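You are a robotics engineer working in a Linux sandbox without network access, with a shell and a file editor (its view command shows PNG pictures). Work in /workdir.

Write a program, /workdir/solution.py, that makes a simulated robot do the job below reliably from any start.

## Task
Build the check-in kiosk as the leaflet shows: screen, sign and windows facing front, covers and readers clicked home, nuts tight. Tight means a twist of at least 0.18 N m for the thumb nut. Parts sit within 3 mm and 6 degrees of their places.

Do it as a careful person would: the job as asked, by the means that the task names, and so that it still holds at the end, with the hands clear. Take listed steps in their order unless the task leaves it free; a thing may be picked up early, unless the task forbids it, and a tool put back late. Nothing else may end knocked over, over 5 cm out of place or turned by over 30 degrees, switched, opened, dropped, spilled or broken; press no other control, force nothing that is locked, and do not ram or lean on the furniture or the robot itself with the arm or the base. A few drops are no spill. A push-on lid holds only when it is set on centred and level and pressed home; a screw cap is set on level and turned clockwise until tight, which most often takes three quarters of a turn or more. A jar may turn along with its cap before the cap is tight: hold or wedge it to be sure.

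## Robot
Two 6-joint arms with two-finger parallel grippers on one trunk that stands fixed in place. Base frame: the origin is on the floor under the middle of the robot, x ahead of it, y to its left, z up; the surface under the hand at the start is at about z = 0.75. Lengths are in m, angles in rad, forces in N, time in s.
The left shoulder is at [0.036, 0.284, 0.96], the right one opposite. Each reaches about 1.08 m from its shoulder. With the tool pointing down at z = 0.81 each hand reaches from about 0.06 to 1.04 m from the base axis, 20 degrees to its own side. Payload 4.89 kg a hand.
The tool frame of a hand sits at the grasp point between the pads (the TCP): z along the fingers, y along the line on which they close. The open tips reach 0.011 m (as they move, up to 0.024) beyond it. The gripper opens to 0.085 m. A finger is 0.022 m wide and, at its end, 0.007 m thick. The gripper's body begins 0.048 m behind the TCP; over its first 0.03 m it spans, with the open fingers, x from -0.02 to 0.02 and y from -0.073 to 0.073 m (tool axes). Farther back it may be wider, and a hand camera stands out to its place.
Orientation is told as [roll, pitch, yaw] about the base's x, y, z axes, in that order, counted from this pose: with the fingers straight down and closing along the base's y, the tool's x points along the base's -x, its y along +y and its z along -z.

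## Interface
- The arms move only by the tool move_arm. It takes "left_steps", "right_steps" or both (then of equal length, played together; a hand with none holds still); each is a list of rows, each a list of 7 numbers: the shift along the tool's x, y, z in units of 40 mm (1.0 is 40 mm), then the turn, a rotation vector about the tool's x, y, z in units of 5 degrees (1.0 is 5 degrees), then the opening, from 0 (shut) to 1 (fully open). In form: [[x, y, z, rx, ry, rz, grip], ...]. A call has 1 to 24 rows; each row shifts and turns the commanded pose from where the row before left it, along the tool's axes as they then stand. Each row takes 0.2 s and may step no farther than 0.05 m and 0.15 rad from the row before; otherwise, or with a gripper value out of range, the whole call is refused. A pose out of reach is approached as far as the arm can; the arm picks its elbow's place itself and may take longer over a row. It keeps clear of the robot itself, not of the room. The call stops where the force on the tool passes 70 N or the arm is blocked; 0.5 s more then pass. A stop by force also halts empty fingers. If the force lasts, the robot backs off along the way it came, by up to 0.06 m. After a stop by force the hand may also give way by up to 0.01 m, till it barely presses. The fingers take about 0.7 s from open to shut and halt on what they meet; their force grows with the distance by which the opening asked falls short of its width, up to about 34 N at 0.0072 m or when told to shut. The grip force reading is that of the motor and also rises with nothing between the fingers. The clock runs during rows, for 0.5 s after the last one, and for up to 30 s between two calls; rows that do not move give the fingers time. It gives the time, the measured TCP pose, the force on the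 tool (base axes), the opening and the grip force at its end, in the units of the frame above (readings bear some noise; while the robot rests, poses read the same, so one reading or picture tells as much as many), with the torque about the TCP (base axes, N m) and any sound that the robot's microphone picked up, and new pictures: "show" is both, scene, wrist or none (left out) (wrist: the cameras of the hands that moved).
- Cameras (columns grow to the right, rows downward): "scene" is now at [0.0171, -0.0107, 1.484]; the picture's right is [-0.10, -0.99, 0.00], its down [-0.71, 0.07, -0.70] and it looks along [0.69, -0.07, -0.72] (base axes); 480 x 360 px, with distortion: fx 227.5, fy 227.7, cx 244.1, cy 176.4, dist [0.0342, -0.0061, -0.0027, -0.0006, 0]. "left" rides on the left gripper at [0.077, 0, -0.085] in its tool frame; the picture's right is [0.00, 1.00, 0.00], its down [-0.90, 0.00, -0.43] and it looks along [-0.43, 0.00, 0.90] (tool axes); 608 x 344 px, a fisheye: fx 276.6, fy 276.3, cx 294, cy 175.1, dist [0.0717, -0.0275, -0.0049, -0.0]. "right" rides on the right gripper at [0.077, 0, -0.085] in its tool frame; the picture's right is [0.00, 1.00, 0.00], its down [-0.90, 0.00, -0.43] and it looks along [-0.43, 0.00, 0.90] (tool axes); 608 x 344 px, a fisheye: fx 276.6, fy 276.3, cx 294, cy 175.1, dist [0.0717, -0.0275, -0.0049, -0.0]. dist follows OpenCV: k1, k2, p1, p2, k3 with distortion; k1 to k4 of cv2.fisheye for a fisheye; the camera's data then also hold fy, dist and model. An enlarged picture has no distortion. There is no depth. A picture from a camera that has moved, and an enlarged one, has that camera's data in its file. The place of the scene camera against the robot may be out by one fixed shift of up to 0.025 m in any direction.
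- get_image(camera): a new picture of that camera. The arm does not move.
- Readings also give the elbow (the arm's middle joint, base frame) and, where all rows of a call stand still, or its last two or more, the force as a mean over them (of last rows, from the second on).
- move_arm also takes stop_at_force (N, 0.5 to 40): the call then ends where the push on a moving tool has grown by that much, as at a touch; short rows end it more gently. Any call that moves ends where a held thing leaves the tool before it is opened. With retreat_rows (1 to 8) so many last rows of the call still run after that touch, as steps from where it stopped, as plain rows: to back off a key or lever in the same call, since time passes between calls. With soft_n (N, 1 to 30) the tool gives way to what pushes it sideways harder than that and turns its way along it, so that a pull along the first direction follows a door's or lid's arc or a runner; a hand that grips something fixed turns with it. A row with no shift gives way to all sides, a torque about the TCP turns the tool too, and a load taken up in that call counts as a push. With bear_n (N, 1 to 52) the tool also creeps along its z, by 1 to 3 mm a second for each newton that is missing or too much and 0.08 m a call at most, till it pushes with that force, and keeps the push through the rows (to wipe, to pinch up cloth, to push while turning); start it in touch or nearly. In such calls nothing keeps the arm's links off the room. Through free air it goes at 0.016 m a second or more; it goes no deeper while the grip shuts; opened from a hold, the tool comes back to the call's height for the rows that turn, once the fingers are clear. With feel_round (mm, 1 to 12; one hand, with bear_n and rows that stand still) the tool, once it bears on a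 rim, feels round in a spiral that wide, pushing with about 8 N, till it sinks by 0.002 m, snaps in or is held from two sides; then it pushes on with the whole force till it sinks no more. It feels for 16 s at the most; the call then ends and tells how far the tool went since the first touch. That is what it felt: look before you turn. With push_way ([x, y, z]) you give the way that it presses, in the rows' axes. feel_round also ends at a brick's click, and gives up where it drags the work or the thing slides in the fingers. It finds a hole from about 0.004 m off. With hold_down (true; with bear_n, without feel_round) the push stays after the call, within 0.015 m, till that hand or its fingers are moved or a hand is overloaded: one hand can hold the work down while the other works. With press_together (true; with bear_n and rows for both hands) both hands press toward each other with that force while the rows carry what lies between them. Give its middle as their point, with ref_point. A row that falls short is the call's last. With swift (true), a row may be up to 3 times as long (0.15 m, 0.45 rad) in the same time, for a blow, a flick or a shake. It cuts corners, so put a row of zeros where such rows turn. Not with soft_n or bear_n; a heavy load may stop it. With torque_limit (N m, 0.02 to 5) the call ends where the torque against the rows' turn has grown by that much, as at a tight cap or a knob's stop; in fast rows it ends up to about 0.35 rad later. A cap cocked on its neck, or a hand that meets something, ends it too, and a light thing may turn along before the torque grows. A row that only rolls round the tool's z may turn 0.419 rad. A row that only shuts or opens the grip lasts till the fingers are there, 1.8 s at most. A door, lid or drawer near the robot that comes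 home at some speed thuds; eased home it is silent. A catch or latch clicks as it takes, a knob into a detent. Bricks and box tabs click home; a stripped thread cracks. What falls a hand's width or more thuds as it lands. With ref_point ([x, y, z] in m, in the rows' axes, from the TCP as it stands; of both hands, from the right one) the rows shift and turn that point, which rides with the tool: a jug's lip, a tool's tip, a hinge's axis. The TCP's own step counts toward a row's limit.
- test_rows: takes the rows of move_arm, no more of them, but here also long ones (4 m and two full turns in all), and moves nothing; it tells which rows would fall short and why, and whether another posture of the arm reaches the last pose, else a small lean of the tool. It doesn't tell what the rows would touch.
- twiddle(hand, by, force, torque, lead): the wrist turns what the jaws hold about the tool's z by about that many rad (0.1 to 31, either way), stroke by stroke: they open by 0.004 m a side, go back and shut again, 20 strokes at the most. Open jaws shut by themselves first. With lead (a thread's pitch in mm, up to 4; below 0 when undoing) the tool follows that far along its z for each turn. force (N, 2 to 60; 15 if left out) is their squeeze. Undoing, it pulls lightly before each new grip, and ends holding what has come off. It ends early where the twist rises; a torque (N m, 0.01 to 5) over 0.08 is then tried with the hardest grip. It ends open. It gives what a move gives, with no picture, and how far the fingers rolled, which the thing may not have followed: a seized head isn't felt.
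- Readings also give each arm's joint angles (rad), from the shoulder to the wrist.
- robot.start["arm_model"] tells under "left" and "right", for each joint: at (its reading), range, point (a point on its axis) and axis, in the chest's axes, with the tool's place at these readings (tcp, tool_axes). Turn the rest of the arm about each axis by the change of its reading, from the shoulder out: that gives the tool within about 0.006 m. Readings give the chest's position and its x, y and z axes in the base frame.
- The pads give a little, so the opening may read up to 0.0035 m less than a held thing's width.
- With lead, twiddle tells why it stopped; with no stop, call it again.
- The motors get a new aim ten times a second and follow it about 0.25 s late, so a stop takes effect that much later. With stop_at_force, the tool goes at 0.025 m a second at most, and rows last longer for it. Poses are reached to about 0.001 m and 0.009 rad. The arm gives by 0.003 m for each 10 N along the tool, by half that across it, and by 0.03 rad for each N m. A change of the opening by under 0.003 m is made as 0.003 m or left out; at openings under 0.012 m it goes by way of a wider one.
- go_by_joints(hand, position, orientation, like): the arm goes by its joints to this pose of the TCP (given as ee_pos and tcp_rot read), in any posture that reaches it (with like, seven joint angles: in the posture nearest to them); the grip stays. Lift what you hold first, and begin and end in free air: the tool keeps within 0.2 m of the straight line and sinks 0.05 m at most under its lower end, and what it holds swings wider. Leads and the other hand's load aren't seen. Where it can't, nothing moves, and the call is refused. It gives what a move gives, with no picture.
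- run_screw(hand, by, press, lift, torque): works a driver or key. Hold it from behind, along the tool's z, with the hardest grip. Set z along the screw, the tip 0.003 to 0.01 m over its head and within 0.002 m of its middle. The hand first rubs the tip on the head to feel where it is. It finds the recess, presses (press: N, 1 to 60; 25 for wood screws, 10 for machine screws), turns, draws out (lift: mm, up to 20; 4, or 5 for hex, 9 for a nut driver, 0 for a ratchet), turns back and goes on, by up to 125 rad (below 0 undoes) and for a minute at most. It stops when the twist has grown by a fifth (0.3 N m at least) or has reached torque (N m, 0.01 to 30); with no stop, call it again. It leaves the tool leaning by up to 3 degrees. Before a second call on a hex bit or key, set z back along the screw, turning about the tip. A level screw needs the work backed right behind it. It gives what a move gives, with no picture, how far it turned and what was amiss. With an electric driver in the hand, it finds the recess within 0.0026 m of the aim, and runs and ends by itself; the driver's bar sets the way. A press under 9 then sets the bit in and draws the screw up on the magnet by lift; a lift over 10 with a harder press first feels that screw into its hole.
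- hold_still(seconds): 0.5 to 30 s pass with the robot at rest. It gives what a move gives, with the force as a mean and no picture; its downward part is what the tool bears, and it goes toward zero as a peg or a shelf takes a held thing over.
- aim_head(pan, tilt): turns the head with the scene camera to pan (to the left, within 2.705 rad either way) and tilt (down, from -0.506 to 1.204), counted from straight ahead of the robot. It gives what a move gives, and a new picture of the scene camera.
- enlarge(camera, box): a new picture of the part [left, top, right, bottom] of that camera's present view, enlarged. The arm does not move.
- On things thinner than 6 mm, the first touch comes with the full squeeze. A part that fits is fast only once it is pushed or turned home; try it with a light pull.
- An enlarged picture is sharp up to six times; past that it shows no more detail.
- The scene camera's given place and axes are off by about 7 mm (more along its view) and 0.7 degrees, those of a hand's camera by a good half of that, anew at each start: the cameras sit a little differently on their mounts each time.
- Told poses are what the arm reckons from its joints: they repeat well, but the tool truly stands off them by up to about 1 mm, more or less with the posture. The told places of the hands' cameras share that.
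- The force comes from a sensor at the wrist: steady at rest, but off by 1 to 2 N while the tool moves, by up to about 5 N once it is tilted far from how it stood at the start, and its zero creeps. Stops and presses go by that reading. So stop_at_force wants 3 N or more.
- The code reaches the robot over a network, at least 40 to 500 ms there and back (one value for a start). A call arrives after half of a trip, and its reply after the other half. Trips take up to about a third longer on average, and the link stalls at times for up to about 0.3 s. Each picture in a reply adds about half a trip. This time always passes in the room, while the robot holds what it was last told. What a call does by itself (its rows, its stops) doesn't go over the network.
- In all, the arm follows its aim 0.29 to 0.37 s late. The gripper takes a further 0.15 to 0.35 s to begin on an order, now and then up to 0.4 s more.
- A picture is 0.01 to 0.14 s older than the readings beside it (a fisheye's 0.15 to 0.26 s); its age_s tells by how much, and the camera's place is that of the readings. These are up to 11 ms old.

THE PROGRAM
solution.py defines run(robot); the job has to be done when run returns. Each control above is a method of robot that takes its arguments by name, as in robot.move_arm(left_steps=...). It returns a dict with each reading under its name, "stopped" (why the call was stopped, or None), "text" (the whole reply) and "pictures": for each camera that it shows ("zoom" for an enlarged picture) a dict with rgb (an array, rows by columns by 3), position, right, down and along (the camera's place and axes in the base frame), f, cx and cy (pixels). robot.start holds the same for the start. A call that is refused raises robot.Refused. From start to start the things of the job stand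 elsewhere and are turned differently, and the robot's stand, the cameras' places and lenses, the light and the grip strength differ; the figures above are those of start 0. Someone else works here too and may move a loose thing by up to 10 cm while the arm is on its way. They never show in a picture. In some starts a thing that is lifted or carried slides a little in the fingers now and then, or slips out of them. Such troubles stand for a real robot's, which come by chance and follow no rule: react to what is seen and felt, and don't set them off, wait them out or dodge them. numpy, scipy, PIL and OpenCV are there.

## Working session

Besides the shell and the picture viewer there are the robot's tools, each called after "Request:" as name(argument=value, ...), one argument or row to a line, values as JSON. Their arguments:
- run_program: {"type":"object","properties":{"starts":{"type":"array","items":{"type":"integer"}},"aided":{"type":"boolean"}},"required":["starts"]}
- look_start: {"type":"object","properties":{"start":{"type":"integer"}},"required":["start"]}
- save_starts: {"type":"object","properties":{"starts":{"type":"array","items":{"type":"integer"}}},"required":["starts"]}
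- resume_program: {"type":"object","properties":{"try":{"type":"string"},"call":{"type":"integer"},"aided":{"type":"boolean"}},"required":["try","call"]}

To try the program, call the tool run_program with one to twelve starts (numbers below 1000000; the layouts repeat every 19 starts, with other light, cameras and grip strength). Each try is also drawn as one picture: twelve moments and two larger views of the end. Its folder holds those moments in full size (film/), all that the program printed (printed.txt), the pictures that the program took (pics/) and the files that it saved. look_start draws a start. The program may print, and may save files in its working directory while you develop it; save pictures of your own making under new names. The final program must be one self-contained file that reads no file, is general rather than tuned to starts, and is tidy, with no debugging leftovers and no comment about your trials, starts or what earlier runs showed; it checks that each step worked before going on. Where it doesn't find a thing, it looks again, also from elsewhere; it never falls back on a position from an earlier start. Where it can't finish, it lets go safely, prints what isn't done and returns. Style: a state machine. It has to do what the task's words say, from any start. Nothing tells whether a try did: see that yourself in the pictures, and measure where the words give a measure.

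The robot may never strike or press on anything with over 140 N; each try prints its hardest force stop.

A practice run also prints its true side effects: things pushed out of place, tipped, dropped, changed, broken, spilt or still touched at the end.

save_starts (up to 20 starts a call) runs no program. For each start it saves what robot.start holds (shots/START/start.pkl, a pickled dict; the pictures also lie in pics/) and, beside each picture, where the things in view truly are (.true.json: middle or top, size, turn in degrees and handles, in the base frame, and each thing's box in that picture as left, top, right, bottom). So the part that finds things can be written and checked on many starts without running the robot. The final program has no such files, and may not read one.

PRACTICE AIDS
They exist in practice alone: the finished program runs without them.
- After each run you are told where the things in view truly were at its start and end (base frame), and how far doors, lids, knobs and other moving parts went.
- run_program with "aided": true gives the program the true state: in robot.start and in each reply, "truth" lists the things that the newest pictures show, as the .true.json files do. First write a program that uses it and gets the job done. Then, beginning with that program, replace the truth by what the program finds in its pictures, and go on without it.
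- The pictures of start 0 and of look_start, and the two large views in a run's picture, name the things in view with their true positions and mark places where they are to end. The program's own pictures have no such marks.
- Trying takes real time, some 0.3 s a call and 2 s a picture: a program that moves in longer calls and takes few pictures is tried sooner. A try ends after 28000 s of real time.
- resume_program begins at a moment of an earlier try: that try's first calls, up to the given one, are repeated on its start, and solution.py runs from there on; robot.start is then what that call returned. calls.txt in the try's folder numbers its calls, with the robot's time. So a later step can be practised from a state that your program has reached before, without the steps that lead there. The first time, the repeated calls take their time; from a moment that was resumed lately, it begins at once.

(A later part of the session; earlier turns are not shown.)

```bash
cd /workdir; cat src/d_arm.py src/e_bench.py src/f_plan.py
```

```text
# ---------------------------------------------------------------- the arms

FULL_OPEN = 0.085
UPPER_ARM, FOREARM, WRIST_SIDE, WRIST_LINK, HAND = 0.425, 0.392, 0.134, 0.1, 0.242
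ROLL_LIMIT = 2.98


def tip_reach(width):
    """How far the fingertips stand beyond the TCP at this opening."""
    return np.sqrt(0.0575 ** 2 - (width / 2 - 0.0055) ** 2) - 0.033


def finger_boxes(width):
    half, tip = width / 2, tip_reach(width)
    rows = [((0, half + 0.004, tip - 0.0055), (0.011, 0.004, 0.0055)),
            ((0, half + 0.0075, tip - 0.0245), (0.011, 0.0075, 0.0135)),
            ((0, half + 0.016, tip - 0.052), (0.019, 0.016, 0.014)),
            ((0, 0.033 + half / 8, -0.07), (0.02, 0.033 + half / 8, 0.026))]
    mids = np.array([m for m, _ in rows])
    return Boxes(np.r_[mids, mids * (1, -1, 1)], [h for _, h in rows] * 2)


def bar(start, end, radius, side):
    along = unit(end - start)
    side = unit(side - along * (side @ along))
    return Boxes((start + end) / 2, (radius, radius, norm(end - start) / 2),
                 np.c_[side, np.cross(along, side), along][None])


HAND_BOXES = (Boxes([(0, 0, -0.17), (-0.04, 0, -0.1)], [(0.04, 0.04, 0.08), (0.014, 0.02, 0.025)])
              + Boxes((0, 0, -0.015), (0.016, 0.016, 0.016)).at(CAMERA)
              + bar(np.array([0.03, 0, -0.12]), np.array([0.08, 0, -0.1]), 0.008, Y))


def hand_boxes(width):
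    return finger_boxes(width) + HAND_BOXES


class Arm:
    """One arm: its kinematics, its latest readings and its camera."""

    def __init__(self, robot, side):
        self.robot, self.side = robot, side
        self.mirror = np.array([1.0, 1.0 if side == "right" else -1.0, 1.0])
        first_joint = robot.start["arm_model"][side]["point"][0]
        self.shoulder = np.add(robot.start["chest position"], first_joint)
        self.lens = robot.start["pictures"][side]
        self.camera = Camera()
        self.parked = pose(np.array([0.36, -0.56, 1.12]) * self.mirror, FINGERS_DOWN)
        self.grip = 1.0
        self.other = None
        self.read(robot.start)

    def read(self, reply):
        turn = Rotation.from_euler("xyz", reply[self.side + "_tcp_rot"]).as_matrix()
        self.tool = pose(reply[self.side + "_ee_pos"], turn @ FINGERS_DOWN)
        self.force = np.array(reply[self.side + "_ft_force"])
        self.moment = np.array(reply[self.side + "_moment"])
        self.width = reply[self.side + "_grip_width"]

    def joints(self, T):
        """The elbow-up posture for a tool pose, or None where there is none."""
        x, z = T[:3, 0] * self.mirror, T[:3, 2] * self.mirror
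        wrist = (T[:3, 3] - self.shoulder) * self.mirror - HAND * z
        out = np.hypot(wrist[0], wrist[1])
        if out < 0.25:
            return None
        pan = np.arctan2(wrist[1], wrist[0]) - np.arcsin(WRIST_SIDE / out)
        ahead, side = np.array([np.cos(pan), np.sin(pan), 0]), np.array([-np.sin(pan), np.cos(pan), 0])
        link = unit(np.cross(z, side))
        end = wrist - WRIST_LINK * link - WRIST_SIDE * side
        stretch = norm(end)
        if not 0.25 < stretch < UPPER_ARM + FOREARM - 0.006 or abs(z @ side) > 0.93:
            return None
        bend = np.arccos((UPPER_ARM ** 2 + stretch ** 2 - FOREARM ** 2) / (2 * UPPER_ARM * stretch))
        rise = np.arctan2(end[2], end @ ahead) + bend
        elbow = UPPER_ARM * (np.cos(rise) * ahead + np.sin(rise) * Z)
        roll = np.arctan2(-x @ np.cross(z, link), -x @ link) * self.mirror[1]
        points = np.array([elbow, end, wrist]) * self.mirror + self.shoulder
        return dict(roll=roll, stretch=stretch, points=points, side=side * self.mirror,
                    link=link * self.mirror)

    def reaches(self, T, slack=0.0):
        joints = self.joints(T)
        return joints is not None and abs(joints["roll"]) < ROLL_LIMIT + slack

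    def link_boxes(self, T):
        joints = self.joints(T)
        if joints is None:
            return Boxes()
        (elbow, end, wrist), side, link = joints["points"], joints["side"], joints["link"]
        return (bar(self.shoulder + 0.138 * side, elbow + 0.138 * side, 0.06, side)
                + bar(elbow - 0.06 * side, elbow + 0.2 * side, 0.06, Z)
                + bar(elbow, end, 0.048, side)
                + bar(end - 0.06 * side, end + 0.1 * side, 0.042, link)
                + bar(wrist - 0.16 * link, wrist, 0.042, side)
                + bar(wrist - 0.06 * T[:3, 2], wrist + 0.05 * T[:3, 2], 0.042, link))

    def body(self, T=None, width=None):
        T = self.tool if T is None else T
        return hand_boxes(self.width if width is None else width).at(T) + self.link_boxes(T)

    def line(self, A, B, step=0.045):
        """Poses from A to B, rolling the way round that the wrist's range allows."""
        lean = swing(A[:3, 2], B[:3, 2])
        twist = rotvec((rot(lean) @ A[:3, :3]).T @ B[:3, :3])[2]
        first, last = self.joints(A), self.joints(B)
        if first and last:
            twist += 2 * np.pi * np.round((last["roll"] - first["roll"] - twist) / (2 * np.pi))
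        way = B[:3, 3] - A[:3, 3]
        count = int(np.ceil(max(norm(way) / step, np.hypot(norm(lean), twist) / 0.135, 1)))
        return [pose(A[:3, 3] + way * s, rot(lean * s) @ A[:3, :3] @ rot(Z * twist * s))
                for s in np.arange(1, count + 1) / count]

    def call(self, name, **arguments):
        reply = getattr(self.robot, name)(**arguments)
        self.read(reply)
        self.other.read(reply)
        return reply

    def play(self, path, **options):
        """Runs through the poses, from where the tool now is; ends early at a stop."""
        rows = []
        for A, B in zip([self.tool] + path, path):
            step = inv(A) @ B
            row = [*step[:3, 3] / 0.04, *np.degrees(rotvec(step[:3, :3])) / 5, self.grip]
            rows.append([round(float(v), 5) for v in row])
        for start in range(0, len(rows), 24):
            reply = self.call("move_arm", **{self.side + "_steps": rows[start:start + 24]}, **options)
            if reply["stopped"]:
                break
        return reply

    def go(self, *poses, step=0.045, rest=2, **options):
        path = []
        for A, B in zip((self.tool,) + poses, poses):
            path += [A] * bool(path) + self.line(A, B, step)
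        return self.play(path + [path[-1]] * rest, **options)

    def trim(self, T):
        """Goes to a nearby pose, and corrects what is left over."""
        self.go(T, step=0.004)
        for _ in range(2):
            far, turn = gap(self.tool, T)
            if far + 0.1 * turn > 0.3 * MM:
                self.go(T, rest=1)

    def open(self, width, wait=True):
        """Sets the opening, now or along with the next move."""
        self.grip = float(np.clip(width / FULL_OPEN, 0, 1))
        if wait:
            self.play([self.tool] * 3)

    def aim(self, target, distance, yaw, lean, above=0.15):
        """The tool pose whose camera sees the target along a ray leaning from straight down."""
        ray = CAMERA[:3, :3] @ (0, -np.sin(above), np.cos(above))
        axes = rot(Z * yaw) @ FINGERS_DOWN @ rot(Y * (np.arctan2(-ray[0], ray[2]) - lean))
        return pose(target - axes @ (ray * distance + CAMERA[:3, 3]), axes)

    def look(self, target, radius):
        """An enlarged picture of the ball round the target."""
        local = apply(inv(self.tool @ self.camera.mount), target)
        off = angle(local, Z)
        bent = off * (1 + sum(k * off ** (2 * i + 2) for i, k in enumerate(self.lens["dist"][:4])))
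        middle = np.array([self.lens["cx"], self.lens["cy"]]) + self.lens["f"] * bent * unit(local[:2])
        size = np.array(self.lens["rgb"].shape[1::-1])
        middle = np.clip(middle, 30, size - 30)
        half = np.minimum(max(self.lens["f"] * np.arctan(radius / norm(local)), 40),
                          np.minimum(middle, size - middle))
        box = [int(v) for v in (*(middle - half), *(middle + half))]
        picture = self.robot.enlarge(camera=self.side, box=box)["pictures"]["zoom"]
        fingers = finger_boxes(self.width)
        fingers.half += 0.002
        return View(picture, self.tool, self.camera, fingers.at(self.tool) + self.other.body())


# ---------------------------------------------------------------- what stands on the table

WORK_AREA = (0.3, -0.8), (1.12, 0.7)
SEEN = 0.42


class Thing:
    def __init__(self, kind, T):
        self.kind, self.pose = kind, T

    @property
    def boxes(self):
        return self.kind.shape.solids.at(self.pose)

    @property
    def middle(self):
        return apply(self.pose, self.kind.shape.mid)


class Bench:
    """The base with what is fitted to it, the loose parts, and the fixtures round them."""

    def __init__(self):
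        self.base = None
        self.fitted = []
        self.kiosk = BASE.shape
        self.loose = []
        self.boards = []
        self.fixtures = Boxes((0.9, 0, TABLE - 0.2), (0.7, 1.0, 0.2))

    def add_fitted(self, place):
        self.fitted.append(place)
        self.kiosk = Shape(BASE.shape.spacing).join(BASE.shape, np.eye(4))
        for fitted in self.fitted:
            self.kiosk.join(fitted.kind.shape, fitted.pose)
        self.kiosk.done()

    def obstacles(self, without=None):
        boxes = self.fixtures if self.base is None else self.fixtures + self.kiosk.solids.at(self.base)
        for thing in self.loose + self.boards:
            if thing is not without:
                boxes += thing.boxes
        return boxes

    def missing(self, kind):
        wanted = sum(place.kind is kind for place in LEAFLET_STEPS if place not in self.fitted)
        return wanted - sum(thing.kind is kind for thing in self.loose)

    def spot(self, kind, poses, relief, count=1, least=SEEN):
        """Up to so many new things of a kind, from the likeliest places that nothing known takes up."""
        known, found = self.obstacles(), []
        for _, T in relief.search(kind, poses, 20):
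            if len(found) < count + 2 and kind.shape.solids.at(T).clearance(known) > -0.01:
                found.append(examine(kind, T, relief.views, known))
        things = []
        for score, T in sorted(found, key=lambda entry: -entry[0]):
            thing = Thing(kind, T)
            if score > least and len(things) < count and thing.boxes.clearance(known) > -5 * MM:
                things.append(thing)
                known += thing.boxes
        return things

    def spot_parts(self, relief, fallen=False):
        """Adds the parts that are still wanted but not known."""
        for kind in LOOSE_KINDS:
            if self.missing(kind) > 0:
                any_side = fallen or kind in (PACK, BLOCK, HOLDER, ORANGE_READER, ROLL)
                self.loose += self.spot(kind, kind.stances(any_side), relief, self.missing(kind))

    def spot_leaflet(self, relief):
        stance = LEAFLET.resting(rot(X * np.radians(-30)), TABLE + 4 * MM)
        poses = [T for _, T in relief.search(LEAFLET, [stance], 8, range(-130, -50))]
        sheet = LEAFLET.shape.solids.at(max(poses, key=lambda T: agreement(LEAFLET.shape, T, relief.views)[0]))
        sheet.half = sheet.half + (0.03, 0.01, 0.01)
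        self.fixtures += sheet

    def spot_boards(self, views):
        """Follows each board from a part that stands in one of its racks."""
        for kind, racked, at in BOARDS:
            for thing in self.loose:
                if thing.kind is racked and thing.pose[2, 2] > 0.95:
                    axes, others = rot(Z * heading(thing.pose)), self.obstacles()
                    poses = []
                    for turn in HALF_TURN:
                        T = pose((*thing.pose[:2, 3], TABLE), axes @ turn) @ pose((-at[0] * MM, -at[1] * MM, 0))
                        poses.append(fit(kind.shape, T, views, (6, 4, 3, 2), others, ON_TOP))
                    best = max(poses, key=lambda T: agreement(kind.shape, T, views, others)[0])
                    self.boards.append(Thing(kind, best))


# ---------------------------------------------------------------- planning grasps and moves

STEEPEST = np.radians(62)
RISE = 0.045


def way_up(tool):
    """The direction nearest to straight up in which a thing slides out from between the pads."""
    return unit(Z - tool[2, 1] * tool[:3, 1])


@functools.cache
def grasps(kind):
    """Tool poses in the part's own frame, with the width between the pads and how poor the hold is."""
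    pad = np.mgrid[-10:11:2, 0:1, -36:0:2].reshape(3, -1).T * MM
    solids, seen, found = kind.shape.solids, set(), []
    for (height, axis, width), sign in itertools.product(kind.grips, (1, -1)):
        y, width = sign * axis, width * MM
        palm = hand_boxes(width + 6 * MM)
        for degrees in np.arange(0, 360, 7.5):
            z = rot(y * np.radians(degrees)) @ (Y if axis[2] else -Z)
            axes = np.c_[np.cross(y, z), y, z]
            twins = {tuple(np.round(S[:3, :3] @ axes, 2).ravel() + 0) + (height,) for S in kind.same}
            if twins & seen:
                continue
            seen |= twins
            for aside, bite in itertools.product((0, -5, 5, -10, 10, -16, 16), (13, 9, 5, 2, -1, -4)):
                tips = pose(height * MM * Z + axes @ (aside * MM, 0, bite * MM), axes)
                touching = solids.depth(apply(tips, pad + (width / 2 - 1.5 * MM) * Y)).max(1) > 0
                tool = tips @ pose(-tip_reach(width) * Z)
                if touching.sum() >= 28 and palm.at(tool).clearance(solids, 0.01) > 2 * MM:
                    found.append((tool, width, 25 / touching.sum() + 0.03 * abs(aside)))
    return tuple(np.array(column) for column in zip(*found))


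class Stop:
    """One end of a move: a pose of the part, and what it costs each hand to hold it there.

    The hand comes and goes along the way up; it needs that much rise, and opens by that much.
    """

    def __init__(self, kind, T, obstacles, rise=RISE, opening=0.012, steepest=STEEPEST):
        self.kind, self.pose, self.rise, self.opening = kind, T, rise, opening
        self.obstacles = obstacles
        tools, self.widths, _ = grasps(kind)
        self.tools = T @ kind.same[:, None] @ tools
        tilt = np.arccos(np.clip(-self.tools[..., 2, 2], -1, 1))
        level = np.abs(self.tools[..., 2, 1]) < 0.5
        self.tilt_cost = np.where((tilt <= steepest) & level, 0.8 * tilt + tilt ** 2, np.inf)
        self.least = self.tilt_cost.min(0)
        self.known = {}

    def hold(self, arm, n):
        """The cost of holding the part here with grasp n, and the tool's pose for it."""
        if (arm, n) not in self.known:
            options = []
            for s in np.flatnonzero(np.isfinite(self.tilt_cost[:, n])):
                tool = self.tools[s, n]
                ends = [arm.joints(T) for T in (tool, shifted(tool, way_up(tool) * self.rise))]
                if all(joints and abs(joints["roll"]) < ROLL_LIMIT for joints in ends):
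                    strain = 8 * max(max(joints["stretch"] for joints in ends) - 0.77, 0)
                    options.append((self.tilt_cost[s, n] + strain + 0.02 * ends[0]["roll"] ** 2, s))
            best = (np.inf, None)
            for cost, s in sorted(options):
                if cost < best[0]:
                    cost += self._crowding(arm, self.tools[s, n], self.widths[n])
                    best = min(best, (cost, self.tools[s, n]), key=lambda entry: entry[0])
            self.known[arm, n] = best
        return self.known[arm, n]

    def _crowding(self, arm, tool, width):
        hand = hand_boxes(width + self.opening)
        tips = np.arange(len(hand)) < 8
        room = 0.01
        for height in np.arange(0, self.rise, 0.012):
            boxes = hand.at(shifted(tool, way_up(tool) * height))
            room = min(room, boxes[~tips].clearance(self.obstacles, 0.01),
                       boxes[tips].clearance(self.obstacles, 0.01) + 3 * MM)
            if room < 4 * MM:
                return np.inf
        if arm.link_boxes(tool).clearance(self.obstacles + arm.other.body(arm.other.parked)) < 0.01:
            return np.inf
        return 0.8 * (1 - room / 0.01) ** 2 / 0.36


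class Move:
    """One hand's carrying of a part from one stop to another."""

    def __init__(self, cost, arm, n, start, end):
        self.cost, self.arm, self.start, self.end = cost, arm, start, end
        self.width = start.widths[n]
        self.pick, self.put = start.hold(arm, n)[1], end.hold(arm, n)[1]


def best_move(start, end, arms, patience=1500):
    poorness = grasps(start.kind)[2]
    bounds = poorness + start.least + end.least
    best = None
    for n in np.argsort(bounds)[:patience]:
        for arm, reluctance in zip(arms, (0, 0.25)):
            limit = best.cost - 0.02 if best else np.inf
            if bounds[n] >= limit:
                return best
            if bounds[n] + reluctance >= limit:
                continue
            cost = poorness[n] + reluctance + end.hold(arm, n)[0]
            if cost + start.least[n] < limit and cost + start.hold(arm, n)[0] < limit:
                best = Move(cost + start.hold(arm, n)[0], arm, n, start, end)
    return best


def free_spots(bench, thing):
    """Places on the boards with room round them, the roomiest and nearest first."""
    others = bench.obstacles(thing)
    standing = others[others.corners()[:, 2].reshape(-1, 8).max(1) > TABLE + BOARD + 4 * MM]
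    grid = np.mgrid[-75:76:15, -105:106:15, 20:21].reshape(3, -1).T * MM
    spots = []
    for board in bench.boards:
        points = apply(board.pose, grid)
        room = np.minimum(-standing.depth(points).max(1), 0.11)
        merit = room - 0.05 * norm(points - thing.middle, axis=1)
        for _ in range(2):
            k = merit.argmax()
            spots.append((merit[k], (*points[k, :2], 0)))
            merit[norm(points - points[k], axis=1) < 0.06] = -1
    return [spot for _, spot in sorted(spots, reverse=True)]


def plan_move(bench, thing, place, arms):
    """The next move toward its place: straight there, or to where it can be gripped anew."""
    kind, others = thing.kind, bench.obstacles(thing)
    start = Stop(kind, thing.pose, others)
    goal = Stop(kind, bench.base @ place.pose, others, place.depth + 0.025, 0.007,
                0.02 if kind is NUT else STEEPEST)
    direct = best_move(start, goal, arms)
    if direct:
        return direct, True
    rests = [R for R in kind.rests() if kind.steady(R)]
    for spot in free_spots(bench, thing):
        poses = [shifted(turned(Z, yaw) @ kind.resting(R, TABLE + BOARD), spot)
                 for R in rests for yaw in range(0, 360, 45)]
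        stops = [Stop(kind, T, others) for T in poses if kind.shape.solids.at(shifted(T, 0.01 * Z)).clearance(others) > 0.008]
        firsts = [move for stop in stops if (move := best_move(start, stop, arms, 150))]
        lasts = {stop: move for stop in stops if (move := best_move(stop, goal, arms, 150))}
        routes = [(move.cost + lasts[move.end].cost, move) for move in firsts if move.end in lasts]
        if not routes:
            routes = [(move.cost + between.cost + last.cost, move) for move in firsts for last in lasts.values()
                      if (between := best_move(move.end, last.start, arms, 30))]
        if routes:
            return min(routes, key=lambda route: route[0])[1], False
    return None, False


def plan_path(arm, goal, obstacles, load=Boxes(), width=None):
    """Corners of a free way from where the hand is to the goal: straight, or up, across and down."""
    start = arm.tool
    hand = hand_boxes(arm.width if width is None else width) + load
    obstacles += arm.other.body()

    def room(T):
        if not arm.reaches(T, 0.05):
            return -1
        return (hand.at(T) + arm.link_boxes(T)).clearance(obstacles)

    def raised(T, height, inward):
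        T = shifted(T, Z * (height - T[2, 3]))
        toward = unit((arm.shoulder - T[:3, 3]) * (1, 1, 0))
        for pull in np.arange(inward, 0.25, 0.01):
            if arm.reaches(shifted(T, toward * pull)):
                break
        return shifted(T, toward * pull)

    def free(corners, margin):
        legs = [arm.line(A, B, 0.015) for A, B in zip([start] + corners, corners)]
        for T in itertools.chain(*legs):
            near = min(ease + 0.25 * gap(T, end)[0] for end, ease in ends)
            if room(T) < min(margin, near):
                return False
        return True

    ends = [(T, min(room(T), 0.02) - 2 * MM) for T in (start, goal)]
    low = max(start[2, 3], goal[2, 3])
    for margin in (0.025, 0.008):
        if free([goal], margin):
            return [goal]
        for inward, height in itertools.product((0, 0.06, 0.14), np.arange(low, 1.24, 0.025)):
            corners = [raised(start, height, inward), raised(goal, height, inward), goal]
            if inward:
                corners = [raised(start, height, 0), *corners[:2], raised(goal, height, 0), goal]
            if free(corners, margin):
                return corners
    return None


def viewpoints(arm, target, radius, side, obstacles):
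    """Free tool poses whose camera sees the target from that side, or as nearly as may be."""
    hand, now = hand_boxes(arm.width), arm.joints(arm.tool)
    ray = CAMERA[:3, :3] @ (0, -np.sin(0.2), np.cos(0.2))
    easier = unit(unit((arm.shoulder - target) * (1, 1, 0)) * 0.4 + Z)
    obstacles += arm.other.body()
    screens = obstacles[obstacles.depth(target[None])[0] < -radius / 4]
    for blend, distance in itertools.product((0, 0.25, 0.5, 0.75, 1), (0.23, 0.3, 0.37)):
        back = unit(unit(side) * (1 - blend) + easier * blend)
        eye, options = target + back * distance, []
        if screens.hide(target[None], eye).any() and blend < 1:
            continue
        for yaw in np.radians(np.arange(0, 360, 30)):
            axes = rot(Z * yaw) @ FINGERS_DOWN
            axes = rot(swing(axes @ ray, -back)) @ axes
            T = pose(eye - axes @ CAMERA[:3, 3], axes)
            if arm.reaches(T, -0.1):
                roll = arm.joints(T)["roll"] - (now["roll"] if now else 0)
                options.append((angle(axes[:, 2], -Z) + 0.15 * abs(roll), T))
        for cost, T in sorted(options, key=lambda option: option[0]):
            if cost < 1.3 and (hand.at(T) + arm.link_boxes(T)).clearance(obstacles) > 0.025:
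                yield T
                break
```

```bash
cd /workdir; cat src/g_task.py dev/dbg.py dev/ld.py
```

```text
# ---------------------------------------------------------------- the state machine

SURVEY_HEIGHT = 1.07
SURVEY_COLUMNS = {"right": (-0.64, -0.47, -0.3, -0.13), "left": (0.55, 0.38, 0.21, 0.04)}
HOVER = 7 * MM
ATTEMPTS = 6


class State(enum.Enum):
    SURVEY = enum.auto()
    CALIBRATE = enum.auto()
    NEXT = enum.auto()
    SEARCH = enum.auto()
    LOOK = enum.auto()
    PLAN = enum.auto()
    APPROACH = enum.auto()
    GRASP = enum.auto()
    CARRY = enum.auto()
    LAY_DOWN = enum.auto()
    ALIGN = enum.auto()
    ENTER = enum.auto()
    PRESS = enum.auto()
    TIGHTEN = enum.auto()
    RELEASE = enum.auto()
    CHECK = enum.auto()
    FINISH = enum.auto()
    GIVE_UP = enum.auto()
    DONE = enum.auto()


class Job:
    """Each state is the method of the same name: it does its work and gives the next state."""

    def __init__(self, robot):
        right, left = self.arms = Arm(robot, "right"), Arm(robot, "left")
        right.other, left.other = left, right
        self.bench = Bench()
        self.views = []
        self.place = self.thing = self.move = self.arm = self.held = None
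        self.final = self.clicked = False
        self.visits = collections.Counter()

    def step(self, state):
        self.visits[state] += 1
        if self.visits[state] > ATTEMPTS:
            return State.GIVE_UP
        return getattr(self, state.name.lower())()

    # ---- moving and looking

    def load(self, arm):
        return self.thing.kind.shape.solids.at(self.held) if arm is self.arm and self.held is not None else Boxes()

    def travel(self, arm, goal):
        """Takes the hand, with what it holds, to the goal by a free way."""
        load = self.load(arm)
        corners = plan_path(arm, goal, self.bench.obstacles(self.thing if len(load) else None), load)
        return corners is not None and not arm.go(*corners, step=0.03 if len(load) else 0.045)["stopped"]

    def take_turn(self, arm):
        """Parks the other arm."""
        if gap(arm.other.tool, arm.other.parked)[0] > 0.01:
            self.travel(arm.other, arm.other.parked)

    def watch(self, arm, target, radius, side):
        """A view of the target from that side, in a list that is empty where there is no way to it."""
        for T in viewpoints(arm, target, radius, side, self.bench.obstacles()):
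            if self.travel(arm, T):
                return [arm.look(target, radius)]
        return []

    def sweep(self, middle=None, radius=np.inf):
        """Views of the table from above, all over or round one spot."""
        views = []
        for arm in self.arms:
            spots = [(x, y) for i, y in enumerate(SURVEY_COLUMNS[arm.side])
                     for x in (0.52, 0.65, 0.78, 0.9)[::(-1) ** i]]
            for spot in spots:
                if middle is None or norm(spot - middle[:2]) < radius:
                    T = pose((*spot, SURVEY_HEIGHT), FINGERS_DOWN)
                    while not arm.reaches(T):
                        T = shifted(T, 0.01 * unit((arm.shoulder - T[:3, 3]) * (1, 1, 0)))
                    self.take_turn(arm)
                    arm.open(FULL_OPEN, wait=False)
                    if self.travel(arm, T):
                        views.append(arm.look(apply(arm.tool, (0.03, 0, 0.3)), 0.23))
        return views

    # ---- finding things

    def survey(self):
        for arm in self.arms:
            arm.go(shifted(arm.tool, Z * (SURVEY_HEIGHT + 0.03 - arm.tool[2, 3])))
        self.views = self.sweep()
        return State.CALIBRATE

    def calibrate(self):
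        bench, found = self.bench, []
        for arm in self.arms[::-1]:
            own = [view for view in self.views if view.camera is arm.camera]
            relief = Relief(own, (0.4, -0.35), (1.0, 0.3))
            base = relief.search(BASE, [BASE.resting(np.eye(3))], 1)[0][1]
            self.take_turn(arm)
            views = []
            for yaw, lean, distance in ((0, 0.25, 0.38), (0, 0.7, 0.36), (1.4, 0.65, 0.38), (1.6, 0.1, 0.31),
                                        (-1.6, 0.1, 0.36), (-1.4, 0.65, 0.36), (2.5 * arm.mirror[1], 0.3, 0.32)):
                nearer = unit((arm.shoulder - base[:3, 3]) * (1, 1, 0)) * 0.02
                poses = (arm.aim(base[:3, 3] + k * nearer, distance, yaw, lean, 0.25) for k in range(8))
                T = next(filter(arm.reaches, poses), None)
                if T is not None and not arm.go(T, rest=3)["stopped"]:
                    views.append(arm.look(base[:3, 3], 0.16))
            arm.go(shifted(arm.tool, Z * max(SURVEY_HEIGHT - arm.tool[2, 3], 0.01)))
            bench.base = calibrate(arm.camera, views, base)
            found.append(agreement(BASE.shape, bench.base, views)[0])
        if min(found) < 0.55:
            for arm in self.arms:
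                arm.camera = Camera()
            bench.base = None
            return State.SURVEY
        relief = Relief(self.views, *WORK_AREA)
        bench.spot_leaflet(relief)
        bench.spot_parts(relief)
        bench.spot_boards(self.views)
        return State.NEXT

    def next(self):
        self.visits.clear()
        self.place = next((place for place in LEAFLET_STEPS if place not in self.bench.fitted), None)
        if self.place is None:
            return State.FINISH
        self.thing = self.move = None
        return self.choose()

    def choose(self):
        goal = apply(self.bench.base, self.place.pose[:3, 3])
        things = [thing for thing in self.bench.loose if thing.kind is self.place.kind]
        if not things:
            return State.SEARCH
        self.thing = min(things, key=lambda thing: norm(thing.middle - goal))
        self.arm = min(self.arms, key=lambda arm: norm(arm.shoulder - self.thing.middle))
        return State.LOOK

    def search(self):
        bench, lost = self.bench, self.thing
        if lost in bench.loose:
            bench.loose.remove(lost)
        self.thing = None
        views = self.sweep(lost.middle, 0.3) if lost else self.sweep()
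        bench.spot_parts(Relief(views, *WORK_AREA), fallen=True)
        return self.choose()

    def look(self):
        arm, thing, kind = self.arm, self.thing, self.thing.kind
        self.take_turn(arm)
        arm.open(FULL_OPEN, wait=False)
        others = self.bench.obstacles(thing)
        radius = norm(kind.shape.size) / 2 + 0.025
        toward = unit((arm.shoulder - thing.middle) * (1, 1, 0))
        views = []
        for turn in (-1.2, 1.2):
            views += self.watch(arm, thing.middle, radius, rot(Z * turn) @ toward + 1.4 * Z)
        T = settle(kind, thing.pose, views, others)
        if likelihood(kind, T, views, others) < SEEN:
            return State.SEARCH
        tried = [-Z]
        for guess in T @ np.array(kind.alike) if kind.face else ():
            normal = guess[:3, :3] @ kind.face[1]
            if max(np.dot(tried, normal)) < 0.7 and print_contrast(kind, guess, views, others) is None:
                if facing(kind, T, views, others)[1]:
                    break
                tried.append(normal)
                views += self.watch(arm, thing.middle, radius, normal + 0.8 * Z)
        thing.pose = settle(kind, facing(kind, T, views, others)[0], views, others)
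        self.views = views
        return State.PLAN

    # ---- picking up and carrying

    def plan(self):
        self.move, self.final = plan_move(self.bench, self.thing, self.place, (self.arm, self.arm.other))
        if self.move is None:
            return State.GIVE_UP
        if self.move.arm is not self.arm:
            self.arm = self.move.arm
            return State.LOOK
        return State.APPROACH

    def approach(self):
        arm, thing, move = self.arm, self.thing, self.move
        shape, others = thing.kind.shape, self.bench.obstacles(thing)
        if not self.travel(arm, shifted(move.pick, way_up(move.pick) * RISE)):
            return State.LOOK
        arm.open(move.width + move.start.opening)
        views = [arm.look(thing.middle, norm(shape.size) / 2 + 0.015)]
        T = settle(thing.kind, thing.pose, self.views + views, others)
        if agreement(shape, T, views, others)[0] < 0.3:
            return State.LOOK
        move.pick = T @ inv(thing.pose) @ move.pick
        thing.pose = T
        return State.GRASP

    def grasp(self):
        arm, thing, move = self.arm, self.thing, self.move
        above = shifted(move.pick, way_up(move.pick) * RISE)
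        arm.go(above, rest=0)
        if not arm.go(move.pick, step=0.005, stop_at_force=6)["stopped"]:
            arm.open(0)
            if abs(arm.width - move.width + 1.5 * MM) < 3.5 * MM:
                self.held = inv(move.pick) @ thing.pose
                arm.go(above, step=0.008)
                return State.CARRY
            arm.open(move.width + move.start.opening)
        arm.go(above, step=0.01)
        return State.LOOK

    def holding(self):
        return self.arm.width > self.move.width - 5 * MM

    def follow(self, view):
        """Updates how the part sits between the pads, where it may have slid or swung."""
        shape, tool = self.thing.kind.shape, view.tool
        x, y, z = tool[:3, :3].T
        T = tool @ self.held
        firm = fit(shape, T, [view], (1.5, 1, 1), weight=belief((0.5, 0.7, 0.5, 0.3, 0.5, 0.4), tool[:3, :3]))
        pads = apply(tool, (0, 0, 0.01))
        slid = hunt(shape, around(T, pads, (x, z, y), (12, 18, 20), (1.2, 1.2, 2)), [view], 0.5)
        slid = fit(shape, slid, [view], (2, 1.5, 1, 1), weight=belief((5, 0.7, 5, 0.3, 8, 0.4), tool[:3, :3]))
        scores = [agreement(shape, guess, [view])[0] for guess in (firm, slid)]
        log('    follow %.2f %.2f' % tuple(scores), d6(self.held, inv(tool) @ firm), d6(self.held, inv(tool) @ slid))
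        self.held = inv(tool) @ (slid if scores[1] > scores[0] + 0.12 else firm)

    def target(self, height):
        """The tool pose that holds the part so high above where the move ends."""
        goal = self.bench.base @ self.place.pose if self.final else self.move.end.pose
        kind = self.thing.kind
        if kind.round:
            planned = self.move.put @ self.held
            upright = Z if planned[:3, 2] @ goal[:3, 2] > 0 else -Z
            axes = rot(swing(planned[:3, 2], goal[:3, :3] @ upright)) @ planned[:3, :3]
            T = pose(apply(goal, kind.shape.mid) - axes @ kind.shape.mid, axes) @ inv(self.held)
        else:
            T = min(goal @ kind.same @ inv(self.held), key=lambda T: gap(T, self.move.put)[1])
        return shifted(T, Z * height)

    def carry(self):
        arm = self.arm
        arrived = self.holding() and self.travel(arm, self.target(self.move.end.rise))
        if not self.holding():
            return self.dropped()
        if not arrived:
            return State.CARRY
        return State.ALIGN if self.final else State.LAY_DOWN

    def dropped(self):
        self.thing.pose, self.held = self.arm.tool @ self.held, None
        return State.SEARCH

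    def lay_down(self):
        arm, thing = self.arm, self.thing
        self.follow(arm.look(apply(arm.tool @ self.held, thing.kind.shape.mid), norm(thing.kind.shape.size) / 2 + 0.015))
        arm.go(self.target(0.006), step=0.01)
        arm.go(self.target(-0.004), step=0.0008, stop_at_force=3)
        thing.pose = arm.tool @ self.held
        self.let_go()
        self.visits.clear()
        return State.LOOK

    def let_go(self):
        arm, move = self.arm, self.move
        arm.open(max(move.width + move.end.opening, 0.014))
        self.held = None
        arm.go(shifted(arm.tool, way_up(arm.tool) * min(move.end.rise, 0.06)), step=0.008)

    # ---- fitting

    def height(self):
        """How far above its seat the part is."""
        return self.arm.tool[2, 3] - self.target(0)[2, 3]

    def align(self):
        arm, bench, place, shape = self.arm, self.bench, self.place, self.thing.kind.shape
        for above, radius, spread in ((25 * MM, 0.14, (3, 3, 1, 0.1, 0.1, 2)),
                                      (14 * MM, norm(shape.size[:2]) / 2 + 0.03, (1, 1, 0.2, 0.05, 0.05, 0.2))):
            arm.go(self.target(place.depth + above), step=0.01)
            if not self.holding():
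                return self.dropped()
            entry = apply(bench.base @ place.pose, (place.depth + above) * Z)
            view = arm.look(entry, radius)
            self.follow(view)
            load, was = self.load(arm).at(arm.tool), bench.base
            bench.base = fit(bench.kiosk, bench.base, [view], (3, 2, 1.5, 1, 1), load, belief(spread))
            log('    kiosk %.2f %d' % agreement(bench.kiosk, bench.base, [view], load), d6(was @ place.pose, bench.base @ place.pose))
        arm.trim(self.target(place.depth + 4 * MM))
        log('    left over', d6(arm.tool, self.target(place.depth + 4 * MM)))
        return State.ENTER

    def enter(self):
        arm, place = self.arm, self.place
        free = arm.force
        arm.go(self.target(place.depth - 3.5 * MM), step=0.001)
        if arm.force[2] - free[2] > 3.5:
            arm.play([arm.tool] * 2, bear_n=8, feel_round=3, push_way=self.down())
        if self.height() > place.depth - 2 * MM:
            arm.go(shifted(arm.tool, Z * 0.01), step=0.004)
            return State.ALIGN
        return State.TIGHTEN if place.kind is NUT else State.PRESS

    def down(self):
        return [float(v) for v in -self.arm.tool[2, :3]]

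    def press(self):
        arm, place = self.arm, self.place
        if self.height() > 0.004:
            arm.go(shifted(arm.tool, -Z * (self.height() - 0.002)), step=0.004, rest=0, stop_at_force=8)
        heard = arm.play([arm.tool] * 8, bear_n=place.push, push_way=self.down()).get("heard", "")
        self.clicked = "snap" in heard
        return State.RELEASE

    def tighten(self):
        reply = self.arm.call("twiddle", hand=self.arm.side, by=31, force=20, torque=0.28, lead=1)
        return State.RELEASE if reply["stopped"] else State.TIGHTEN

    def release(self):
        self.thing.pose = self.arm.tool @ self.held
        self.let_go()
        return State.CHECK

    def check(self):
        arm, bench, place, thing = self.arm, self.bench, self.place, self.thing
        shape = place.kind.shape
        view = arm.look(thing.middle, max(norm(shape.size) / 2 + 0.03, 0.07))
        base = fit(bench.kiosk, bench.base, [view], (2, 1.5, 1, 1), thing.boxes, belief((1, 1, 0.5, 0.1, 0.1, 0.5)))
        goal, others = base @ place.pose, bench.kiosk.solids.at(base)
        T = hunt(shape, around(goal, goal[:3, 3], (Z, X, Y), (20, 0, 0), (0.5, 1, 1)), [view], 0.3, others)
        T = fit(shape, T, [view], (2, 1.5, 1, 1), others, belief((0.3, 0.3, 5, 1, 1, 2)))
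        log('    check %.2f %d' % agreement(shape, T, [view], others), d6(goal, T), 'at goal %.2f' % agreement(shape, goal, [view], others)[0])
        bench.loose.remove(self.thing)
        bench.add_fitted(place)
        return State.NEXT

    def finish(self):
        for arm in self.arms:
            self.take_turn(arm)
        return State.DONE

    def give_up(self):
        print("Not done:", ", ".join(place.kind.name for place in LEAFLET_STEPS if place not in self.bench.fitted))
        return State.DONE


def run(robot):
    job, state = Job(robot), State.SURVEY
    while state is not State.DONE:
        state = job.step(state)


# ---- development harness
import pickle, os, time, io, sys, traceback
np.set_printoptions(precision=2, suppress=True, linewidth=220)
G = globals()
def log(*a):
    print(*a, file=open('log.txt', 'a'))
def _ids():
    ids = {id(v): ('g', k) for k, v in G.items() if isinstance(v, (Kind,)) or (isinstance(v, type) and v.__module__ == __name__)}
    ids.update({id(p): ('p', i) for i, p in enumerate(LEAFLET_STEPS)})
    ids.update({id(b[0]): ('b', i) for i, b in enumerate(BOARDS)})
    ids.update({id(s): ('s', s.name) for s in State})
    return ids
def dump(obj, f):
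    ids = _ids()
    class P(pickle.Pickler):
        def persistent_id(self, o):
            if isinstance(o, Proxy): return ('r', 0)
            if isinstance(o, View): return ('v', o.file, o.camera.side)
            return ids.get(id(o))
    P(open(f, 'wb')).dump(obj)
def load(f, robot=None):
    pend = []
    class U(pickle.Unpickler):
        def persistent_load(self, k):
            if k[0] == 'v':
                v = loadview(k[1]); pend.append((v, k[2])); return v
            return {'g': lambda: G[k[1]], 'p': lambda: LEAFLET_STEPS[k[1]], 'b': lambda: BOARDS[k[1]][0], 's': lambda: State.__members__.get(k[1], State.DONE), 'r': lambda: robot}[k[0]]()
    job, state = U(open(f, 'rb')).load()
    for v, side in pend: v.camera = [a for a in job.arms if a.side == side][0].camera
    return job, state
def loadview(f):
    d = pickle.load(open(f, 'rb')); c = Camera(); c.mount, c.plate, c.side = d['mount'], d['plate'], d['side']
    d['rgb'] = cv2.imdecode(d['png'], 1)
    v = View(d, d['tool'], c, Boxes(*d['fingers'])); v.file = f; v.truth = d.get('truth'); return v
class Proxy:
    def __init__(s, robot, n=0): s.r, s.n, s.start, s.truth, s.t, s.state = robot, n, robot.start, None, 0, None; s.Refused = robot.Refused
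    def __getattr__(s, name):
        def f(**k):
            r = getattr(s.r, name)(**k); s.n += 1; s.truth = r.get('truth') or s.truth; s.t = r.get('t', s.t)
            open('texts.txt', 'a').write('#%d %s %s\n%s\n' % (s.n, name, {a: (b if 'steps' not in a else len(b)) for a, b in k.items()}, r['text']))
            if name != 'enlarge':
                side = k.get('hand') or ('left' if 'left_steps' in k else 'right')
                if s.state in VERBOSE or r['stopped'] or r.get('heard'):
                    h = job_.height() * 1e3 if job_.held is not None and job_.move is not None and s.state not in ('GRASP','CARRY') else np.nan
                    log('    #%d %s %s h=%.1f F=%s M=%s w=%.1f %s %s' % (s.n, name[:4], ','.join('%s=%s' % (a, b) for a, b in k.items() if a in ('stop_at_force', 'bear_n', 'feel_round', 'soft_n', 'by')),
                          h + (r[side + '_ee_pos'][2] - [a for a in job_.arms if a.side == side][0].tool[2, 3]) * 1e3, np.round(r[side + '_ft_force'], 1), np.round(r[side + '_moment'], 2), r[side + '_grip_width'] * 1e3, str(r['stopped'] or '').replace('the force on the tool changed by as much as was asked; the commanded pose now lies on the row', 'TOUCH')[:60], r.get('heard') or ''))
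            return r
        return f
_look = Arm.look
def look_(self, *a, **k):
    v = _look(self, *a, **k); os.makedirs('vw', exist_ok=True); v.file = os.path.abspath('vw/%d.pkl' % self.robot.n); self.camera.side = self.side
    pickle.dump(dict(png=cv2.imencode('.png', v.rgb)[1], f=v.f, cx=v.centre[0] + .5, cy=v.centre[1] + .5, tool=v.tool, mount=self.camera.mount, plate=self.camera.plate, side=self.side,
                     fingers=(v.fingers.mid, v.fingers.half, v.fingers.axes), truth=self.robot.truth), open(v.file, 'wb'))
    audit(self, v)
    return v
TRUE = {'power pack': 'power pack', 'ballast block': 'ballast block', 'post': 'frame post', 'sill': 'tablet sill', 'tablet': 'check-in tablet', 'rail': 'frame rail', 'sign': 'header sign', 'orange reader': 'ticket scanner', 'blue reader': 'card reader'}
seen_at = {}; events = []
def audit(arm, v):
    truth = arm.robot.truth or []; job = job_
    if job.held is not None and arm is job.arm:
        T = v.tool @ job.held; m = apply(T, job.thing.kind.shape.mid); ts = [t for t in truth if t['name'] == TRUE.get(job.thing.kind.name, job.thing.kind.name)]
        if ts:
            t = min(ts, key=lambda t: norm(m - t['centre'])); e = (t['centre'] - m) @ v.tool[:3, :3] * 1e3; tilt = np.degrees(np.arccos(np.clip(T[2, 2], -1, 1)))
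            if norm(e) > 2.2 or abs(tilt - t['tilt']) > 1.6:
                events.append('%d OFF %s %s tilt %d/%d' % (arm.robot.n, job.thing.kind.name, e.round(1), tilt, t['tilt'])); log('    ' + events[-1])
    for t in truth:
        name = t['name']
        if job.thing is not None and name == TRUE.get(job.thing.kind.name, job.thing.kind.name) and arm.robot.state not in ('LOOK', 'APPROACH', 'SEARCH'): seen_at.setdefault(name, []).append(t['centre']); continue
        if name in seen_at and min(norm(np.subtract(t['centre'], c)) for c in seen_at[name]) > .004 and len(seen_at[name]) > (name in ('ballast block', 'frame post', 'thumb nut') or 'board' in name):
            events.append('%d MOVED %s %s from %s' % (arm.robot.n, name, t['centre'], seen_at[name][-1])); log('    ' + events[-1])
        if t['centre'] not in seen_at.setdefault(name, []): seen_at[name].append(t['centre'])
Arm.look = look_
def d6(A, B):
    return '%s %s' % (np.round((B[:3, 3] - A[:3, 3]) * 1e3, 1), np.round(np.degrees(rotvec(B[:3, :3] @ A[:3, :3].T)), 1))
def run(robot):
    try: run_(robot)
    except Exception: print('CRASH', ''.join(traceback.format_exc().splitlines(True)[-7:])[-700:])
def run_(robot):
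    global job_
    os.makedirs('st', exist_ok=True)
    if RESUME:
        proxy = Proxy(robot, RESUME[1]); job, state = load('/workdir/runs/%s/st/%d.pkl' % RESUME[:2], proxy)
        if len(RESUME) > 2: state = State[RESUME[2]]
    else:
        proxy = Proxy(robot); job, state = Job(proxy), State.SURVEY
    job_ = job; t0 = time.time(); c0 = time.process_time(); trail = []
    while state is not State.DONE:
        if not os.path.exists('st/%d.pkl' % proxy.n): dump((job, state), 'st/%d.pkl' % proxy.n)
        if state is State.NEXT and len(job.bench.fitted) >= UNTIL: break
        proxy.state = state.name; n = proxy.n; held, base = job.held, job.bench.base; thing = job.thing; was = thing.pose if thing else None
        new = job.step(state); note = ''
        if state is State.NEXT and job.place: note = '==== %s t=%d real=%d cpu=%d' % (job.place.kind.name, proxy.t, time.time() - t0, time.process_time() - c0)
        if state is State.PLAN and job.move: note = '%s cost %.1f w %d tilt %d %d final %s' % (job.move.arm.side, job.move.cost, job.move.width * 1e3, *[np.degrees(angle(T[:3, 2], -Z)) for T in (job.move.pick, job.move.put)], job.final)
        if state in (State.LOOK, State.APPROACH) and thing: note = d6(shifted(was, was[:3, :3] @ thing.kind.shape.mid), shifted(thing.pose, thing.pose[:3, :3] @ thing.kind.shape.mid))
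        if held is not None and job.held is not None and held is not job.held: note += ' held ' + d6(held, job.held)
        if base is not None and job.bench.base is not None and base is not job.bench.base: note += ' base ' + d6(base, job.bench.base)
        log('%d %s %s' % (n, state.name, note)); trail.append(state.name[:2] if state is not State.NEXT else '\n%d %s' % (n, job.place.kind.name if job.place else ''))
        state = new
    usual = 'LO PL AP GR CA AL EN PR RE CH'
    print([x for x in ' '.join(trail).split('\n') if usual not in x.replace('TI TI TI', 'PR')])
    print(events[:12])
    print('END t=%d real=%d cpu=%d' % (proxy.t, time.time() - t0, time.process_time() - c0))
RESUME = None; UNTIL = 99; VERBOSE = ('ENTER', 'PRESS', 'TIGHTEN')
exec(open('/workdir/dev/lib.py').read());exec(open('/workdir/dev/dbg.py').read())
def R_(run): return glob.glob('/workdir/runs/%03d_*'%int(run))[0] if str(run).isdigit() else '/workdir/runs/'+run
def S_(run,n):
    ns=sorted(int(os.path.basename(f)[:-4]) for f in glob.glob(R_(run)+'/st/*.pkl'));return load(R_(run)+'/st/%d.pkl'%min([k for k in ns if k>=n] or [ns[-1]]))
def V_(run,a,b):
    ns=sorted(int(os.path.basename(f)[:-4]) for f in glob.glob(R_(run)+'/vw/*.pkl'));return [loadview(R_(run)+'/vw/%d.pkl'%n) for n in ns if a<=n<=b]
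def show(run,a,b,size=500,cols=3,plain=False,gain=1.5):
    ims=[]
    for v in V_(run,a,b):
        n=int(os.path.basename(v.file)[:-4]);job,st=S_(run,n);items=[]
        if job.thing is not None: items.append((job.thing.kind.shape,v.tool@job.held if job.held is not None else job.thing.pose))
        if job.bench.base is not None: items.append((job.bench.kiosk,job.bench.base))
        im=draw(v,[] if plain else items,gain,size);cv2.putText(im,str(n),(5,15),0,.5,(255,255,0));ims.append(im)
    save('a',ims,min(cols,len(ims)))
NAMES={PACK:'power pack',BLOCK:'ballast block',POST:'frame post',SILL:'tablet sill',TABLET:'check-in tablet',RAIL:'frame rail',SIGN:'header sign',ROLL:'label roll',HOLDER:'stylus holder',STYLUS:'stylus',COVER:'ballast cover',NUT:'thumb nut'}
def err(kind,T,truth):
    m=apply(T,kind.shape.mid);ts=[t for t in truth or [] if t['name']==NAMES.get(kind)];tilt=np.degrees(np.arccos(np.abs(T[2,:3]).max()))
    if not ts: return 'tilt %.1f'%tilt
    t=min(ts,key=lambda t:norm(m-t['centre']));return '%s tilt %.1f/%d yaw %.1f'%(((m-t['centre'])*1e3).round(1),tilt,t['tilt'],(np.degrees(heading(T))-t['yaw']+45)%90-45)
def states(run,name):
    ns=sorted(int(os.path.basename(f)[:-4]) for f in glob.glob(R_(run)+'/st/*.pkl'));L=[l.split() for l in open(R_(run)+('/log.txt' if os.path.exists(R_(run)+'/log.txt') else '/printed.txt')) if l[0].isdigit()]
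    return [(int(a[0]),int(b[0])) for a,b in zip(L,L[1:]) if a[1]==name]
```

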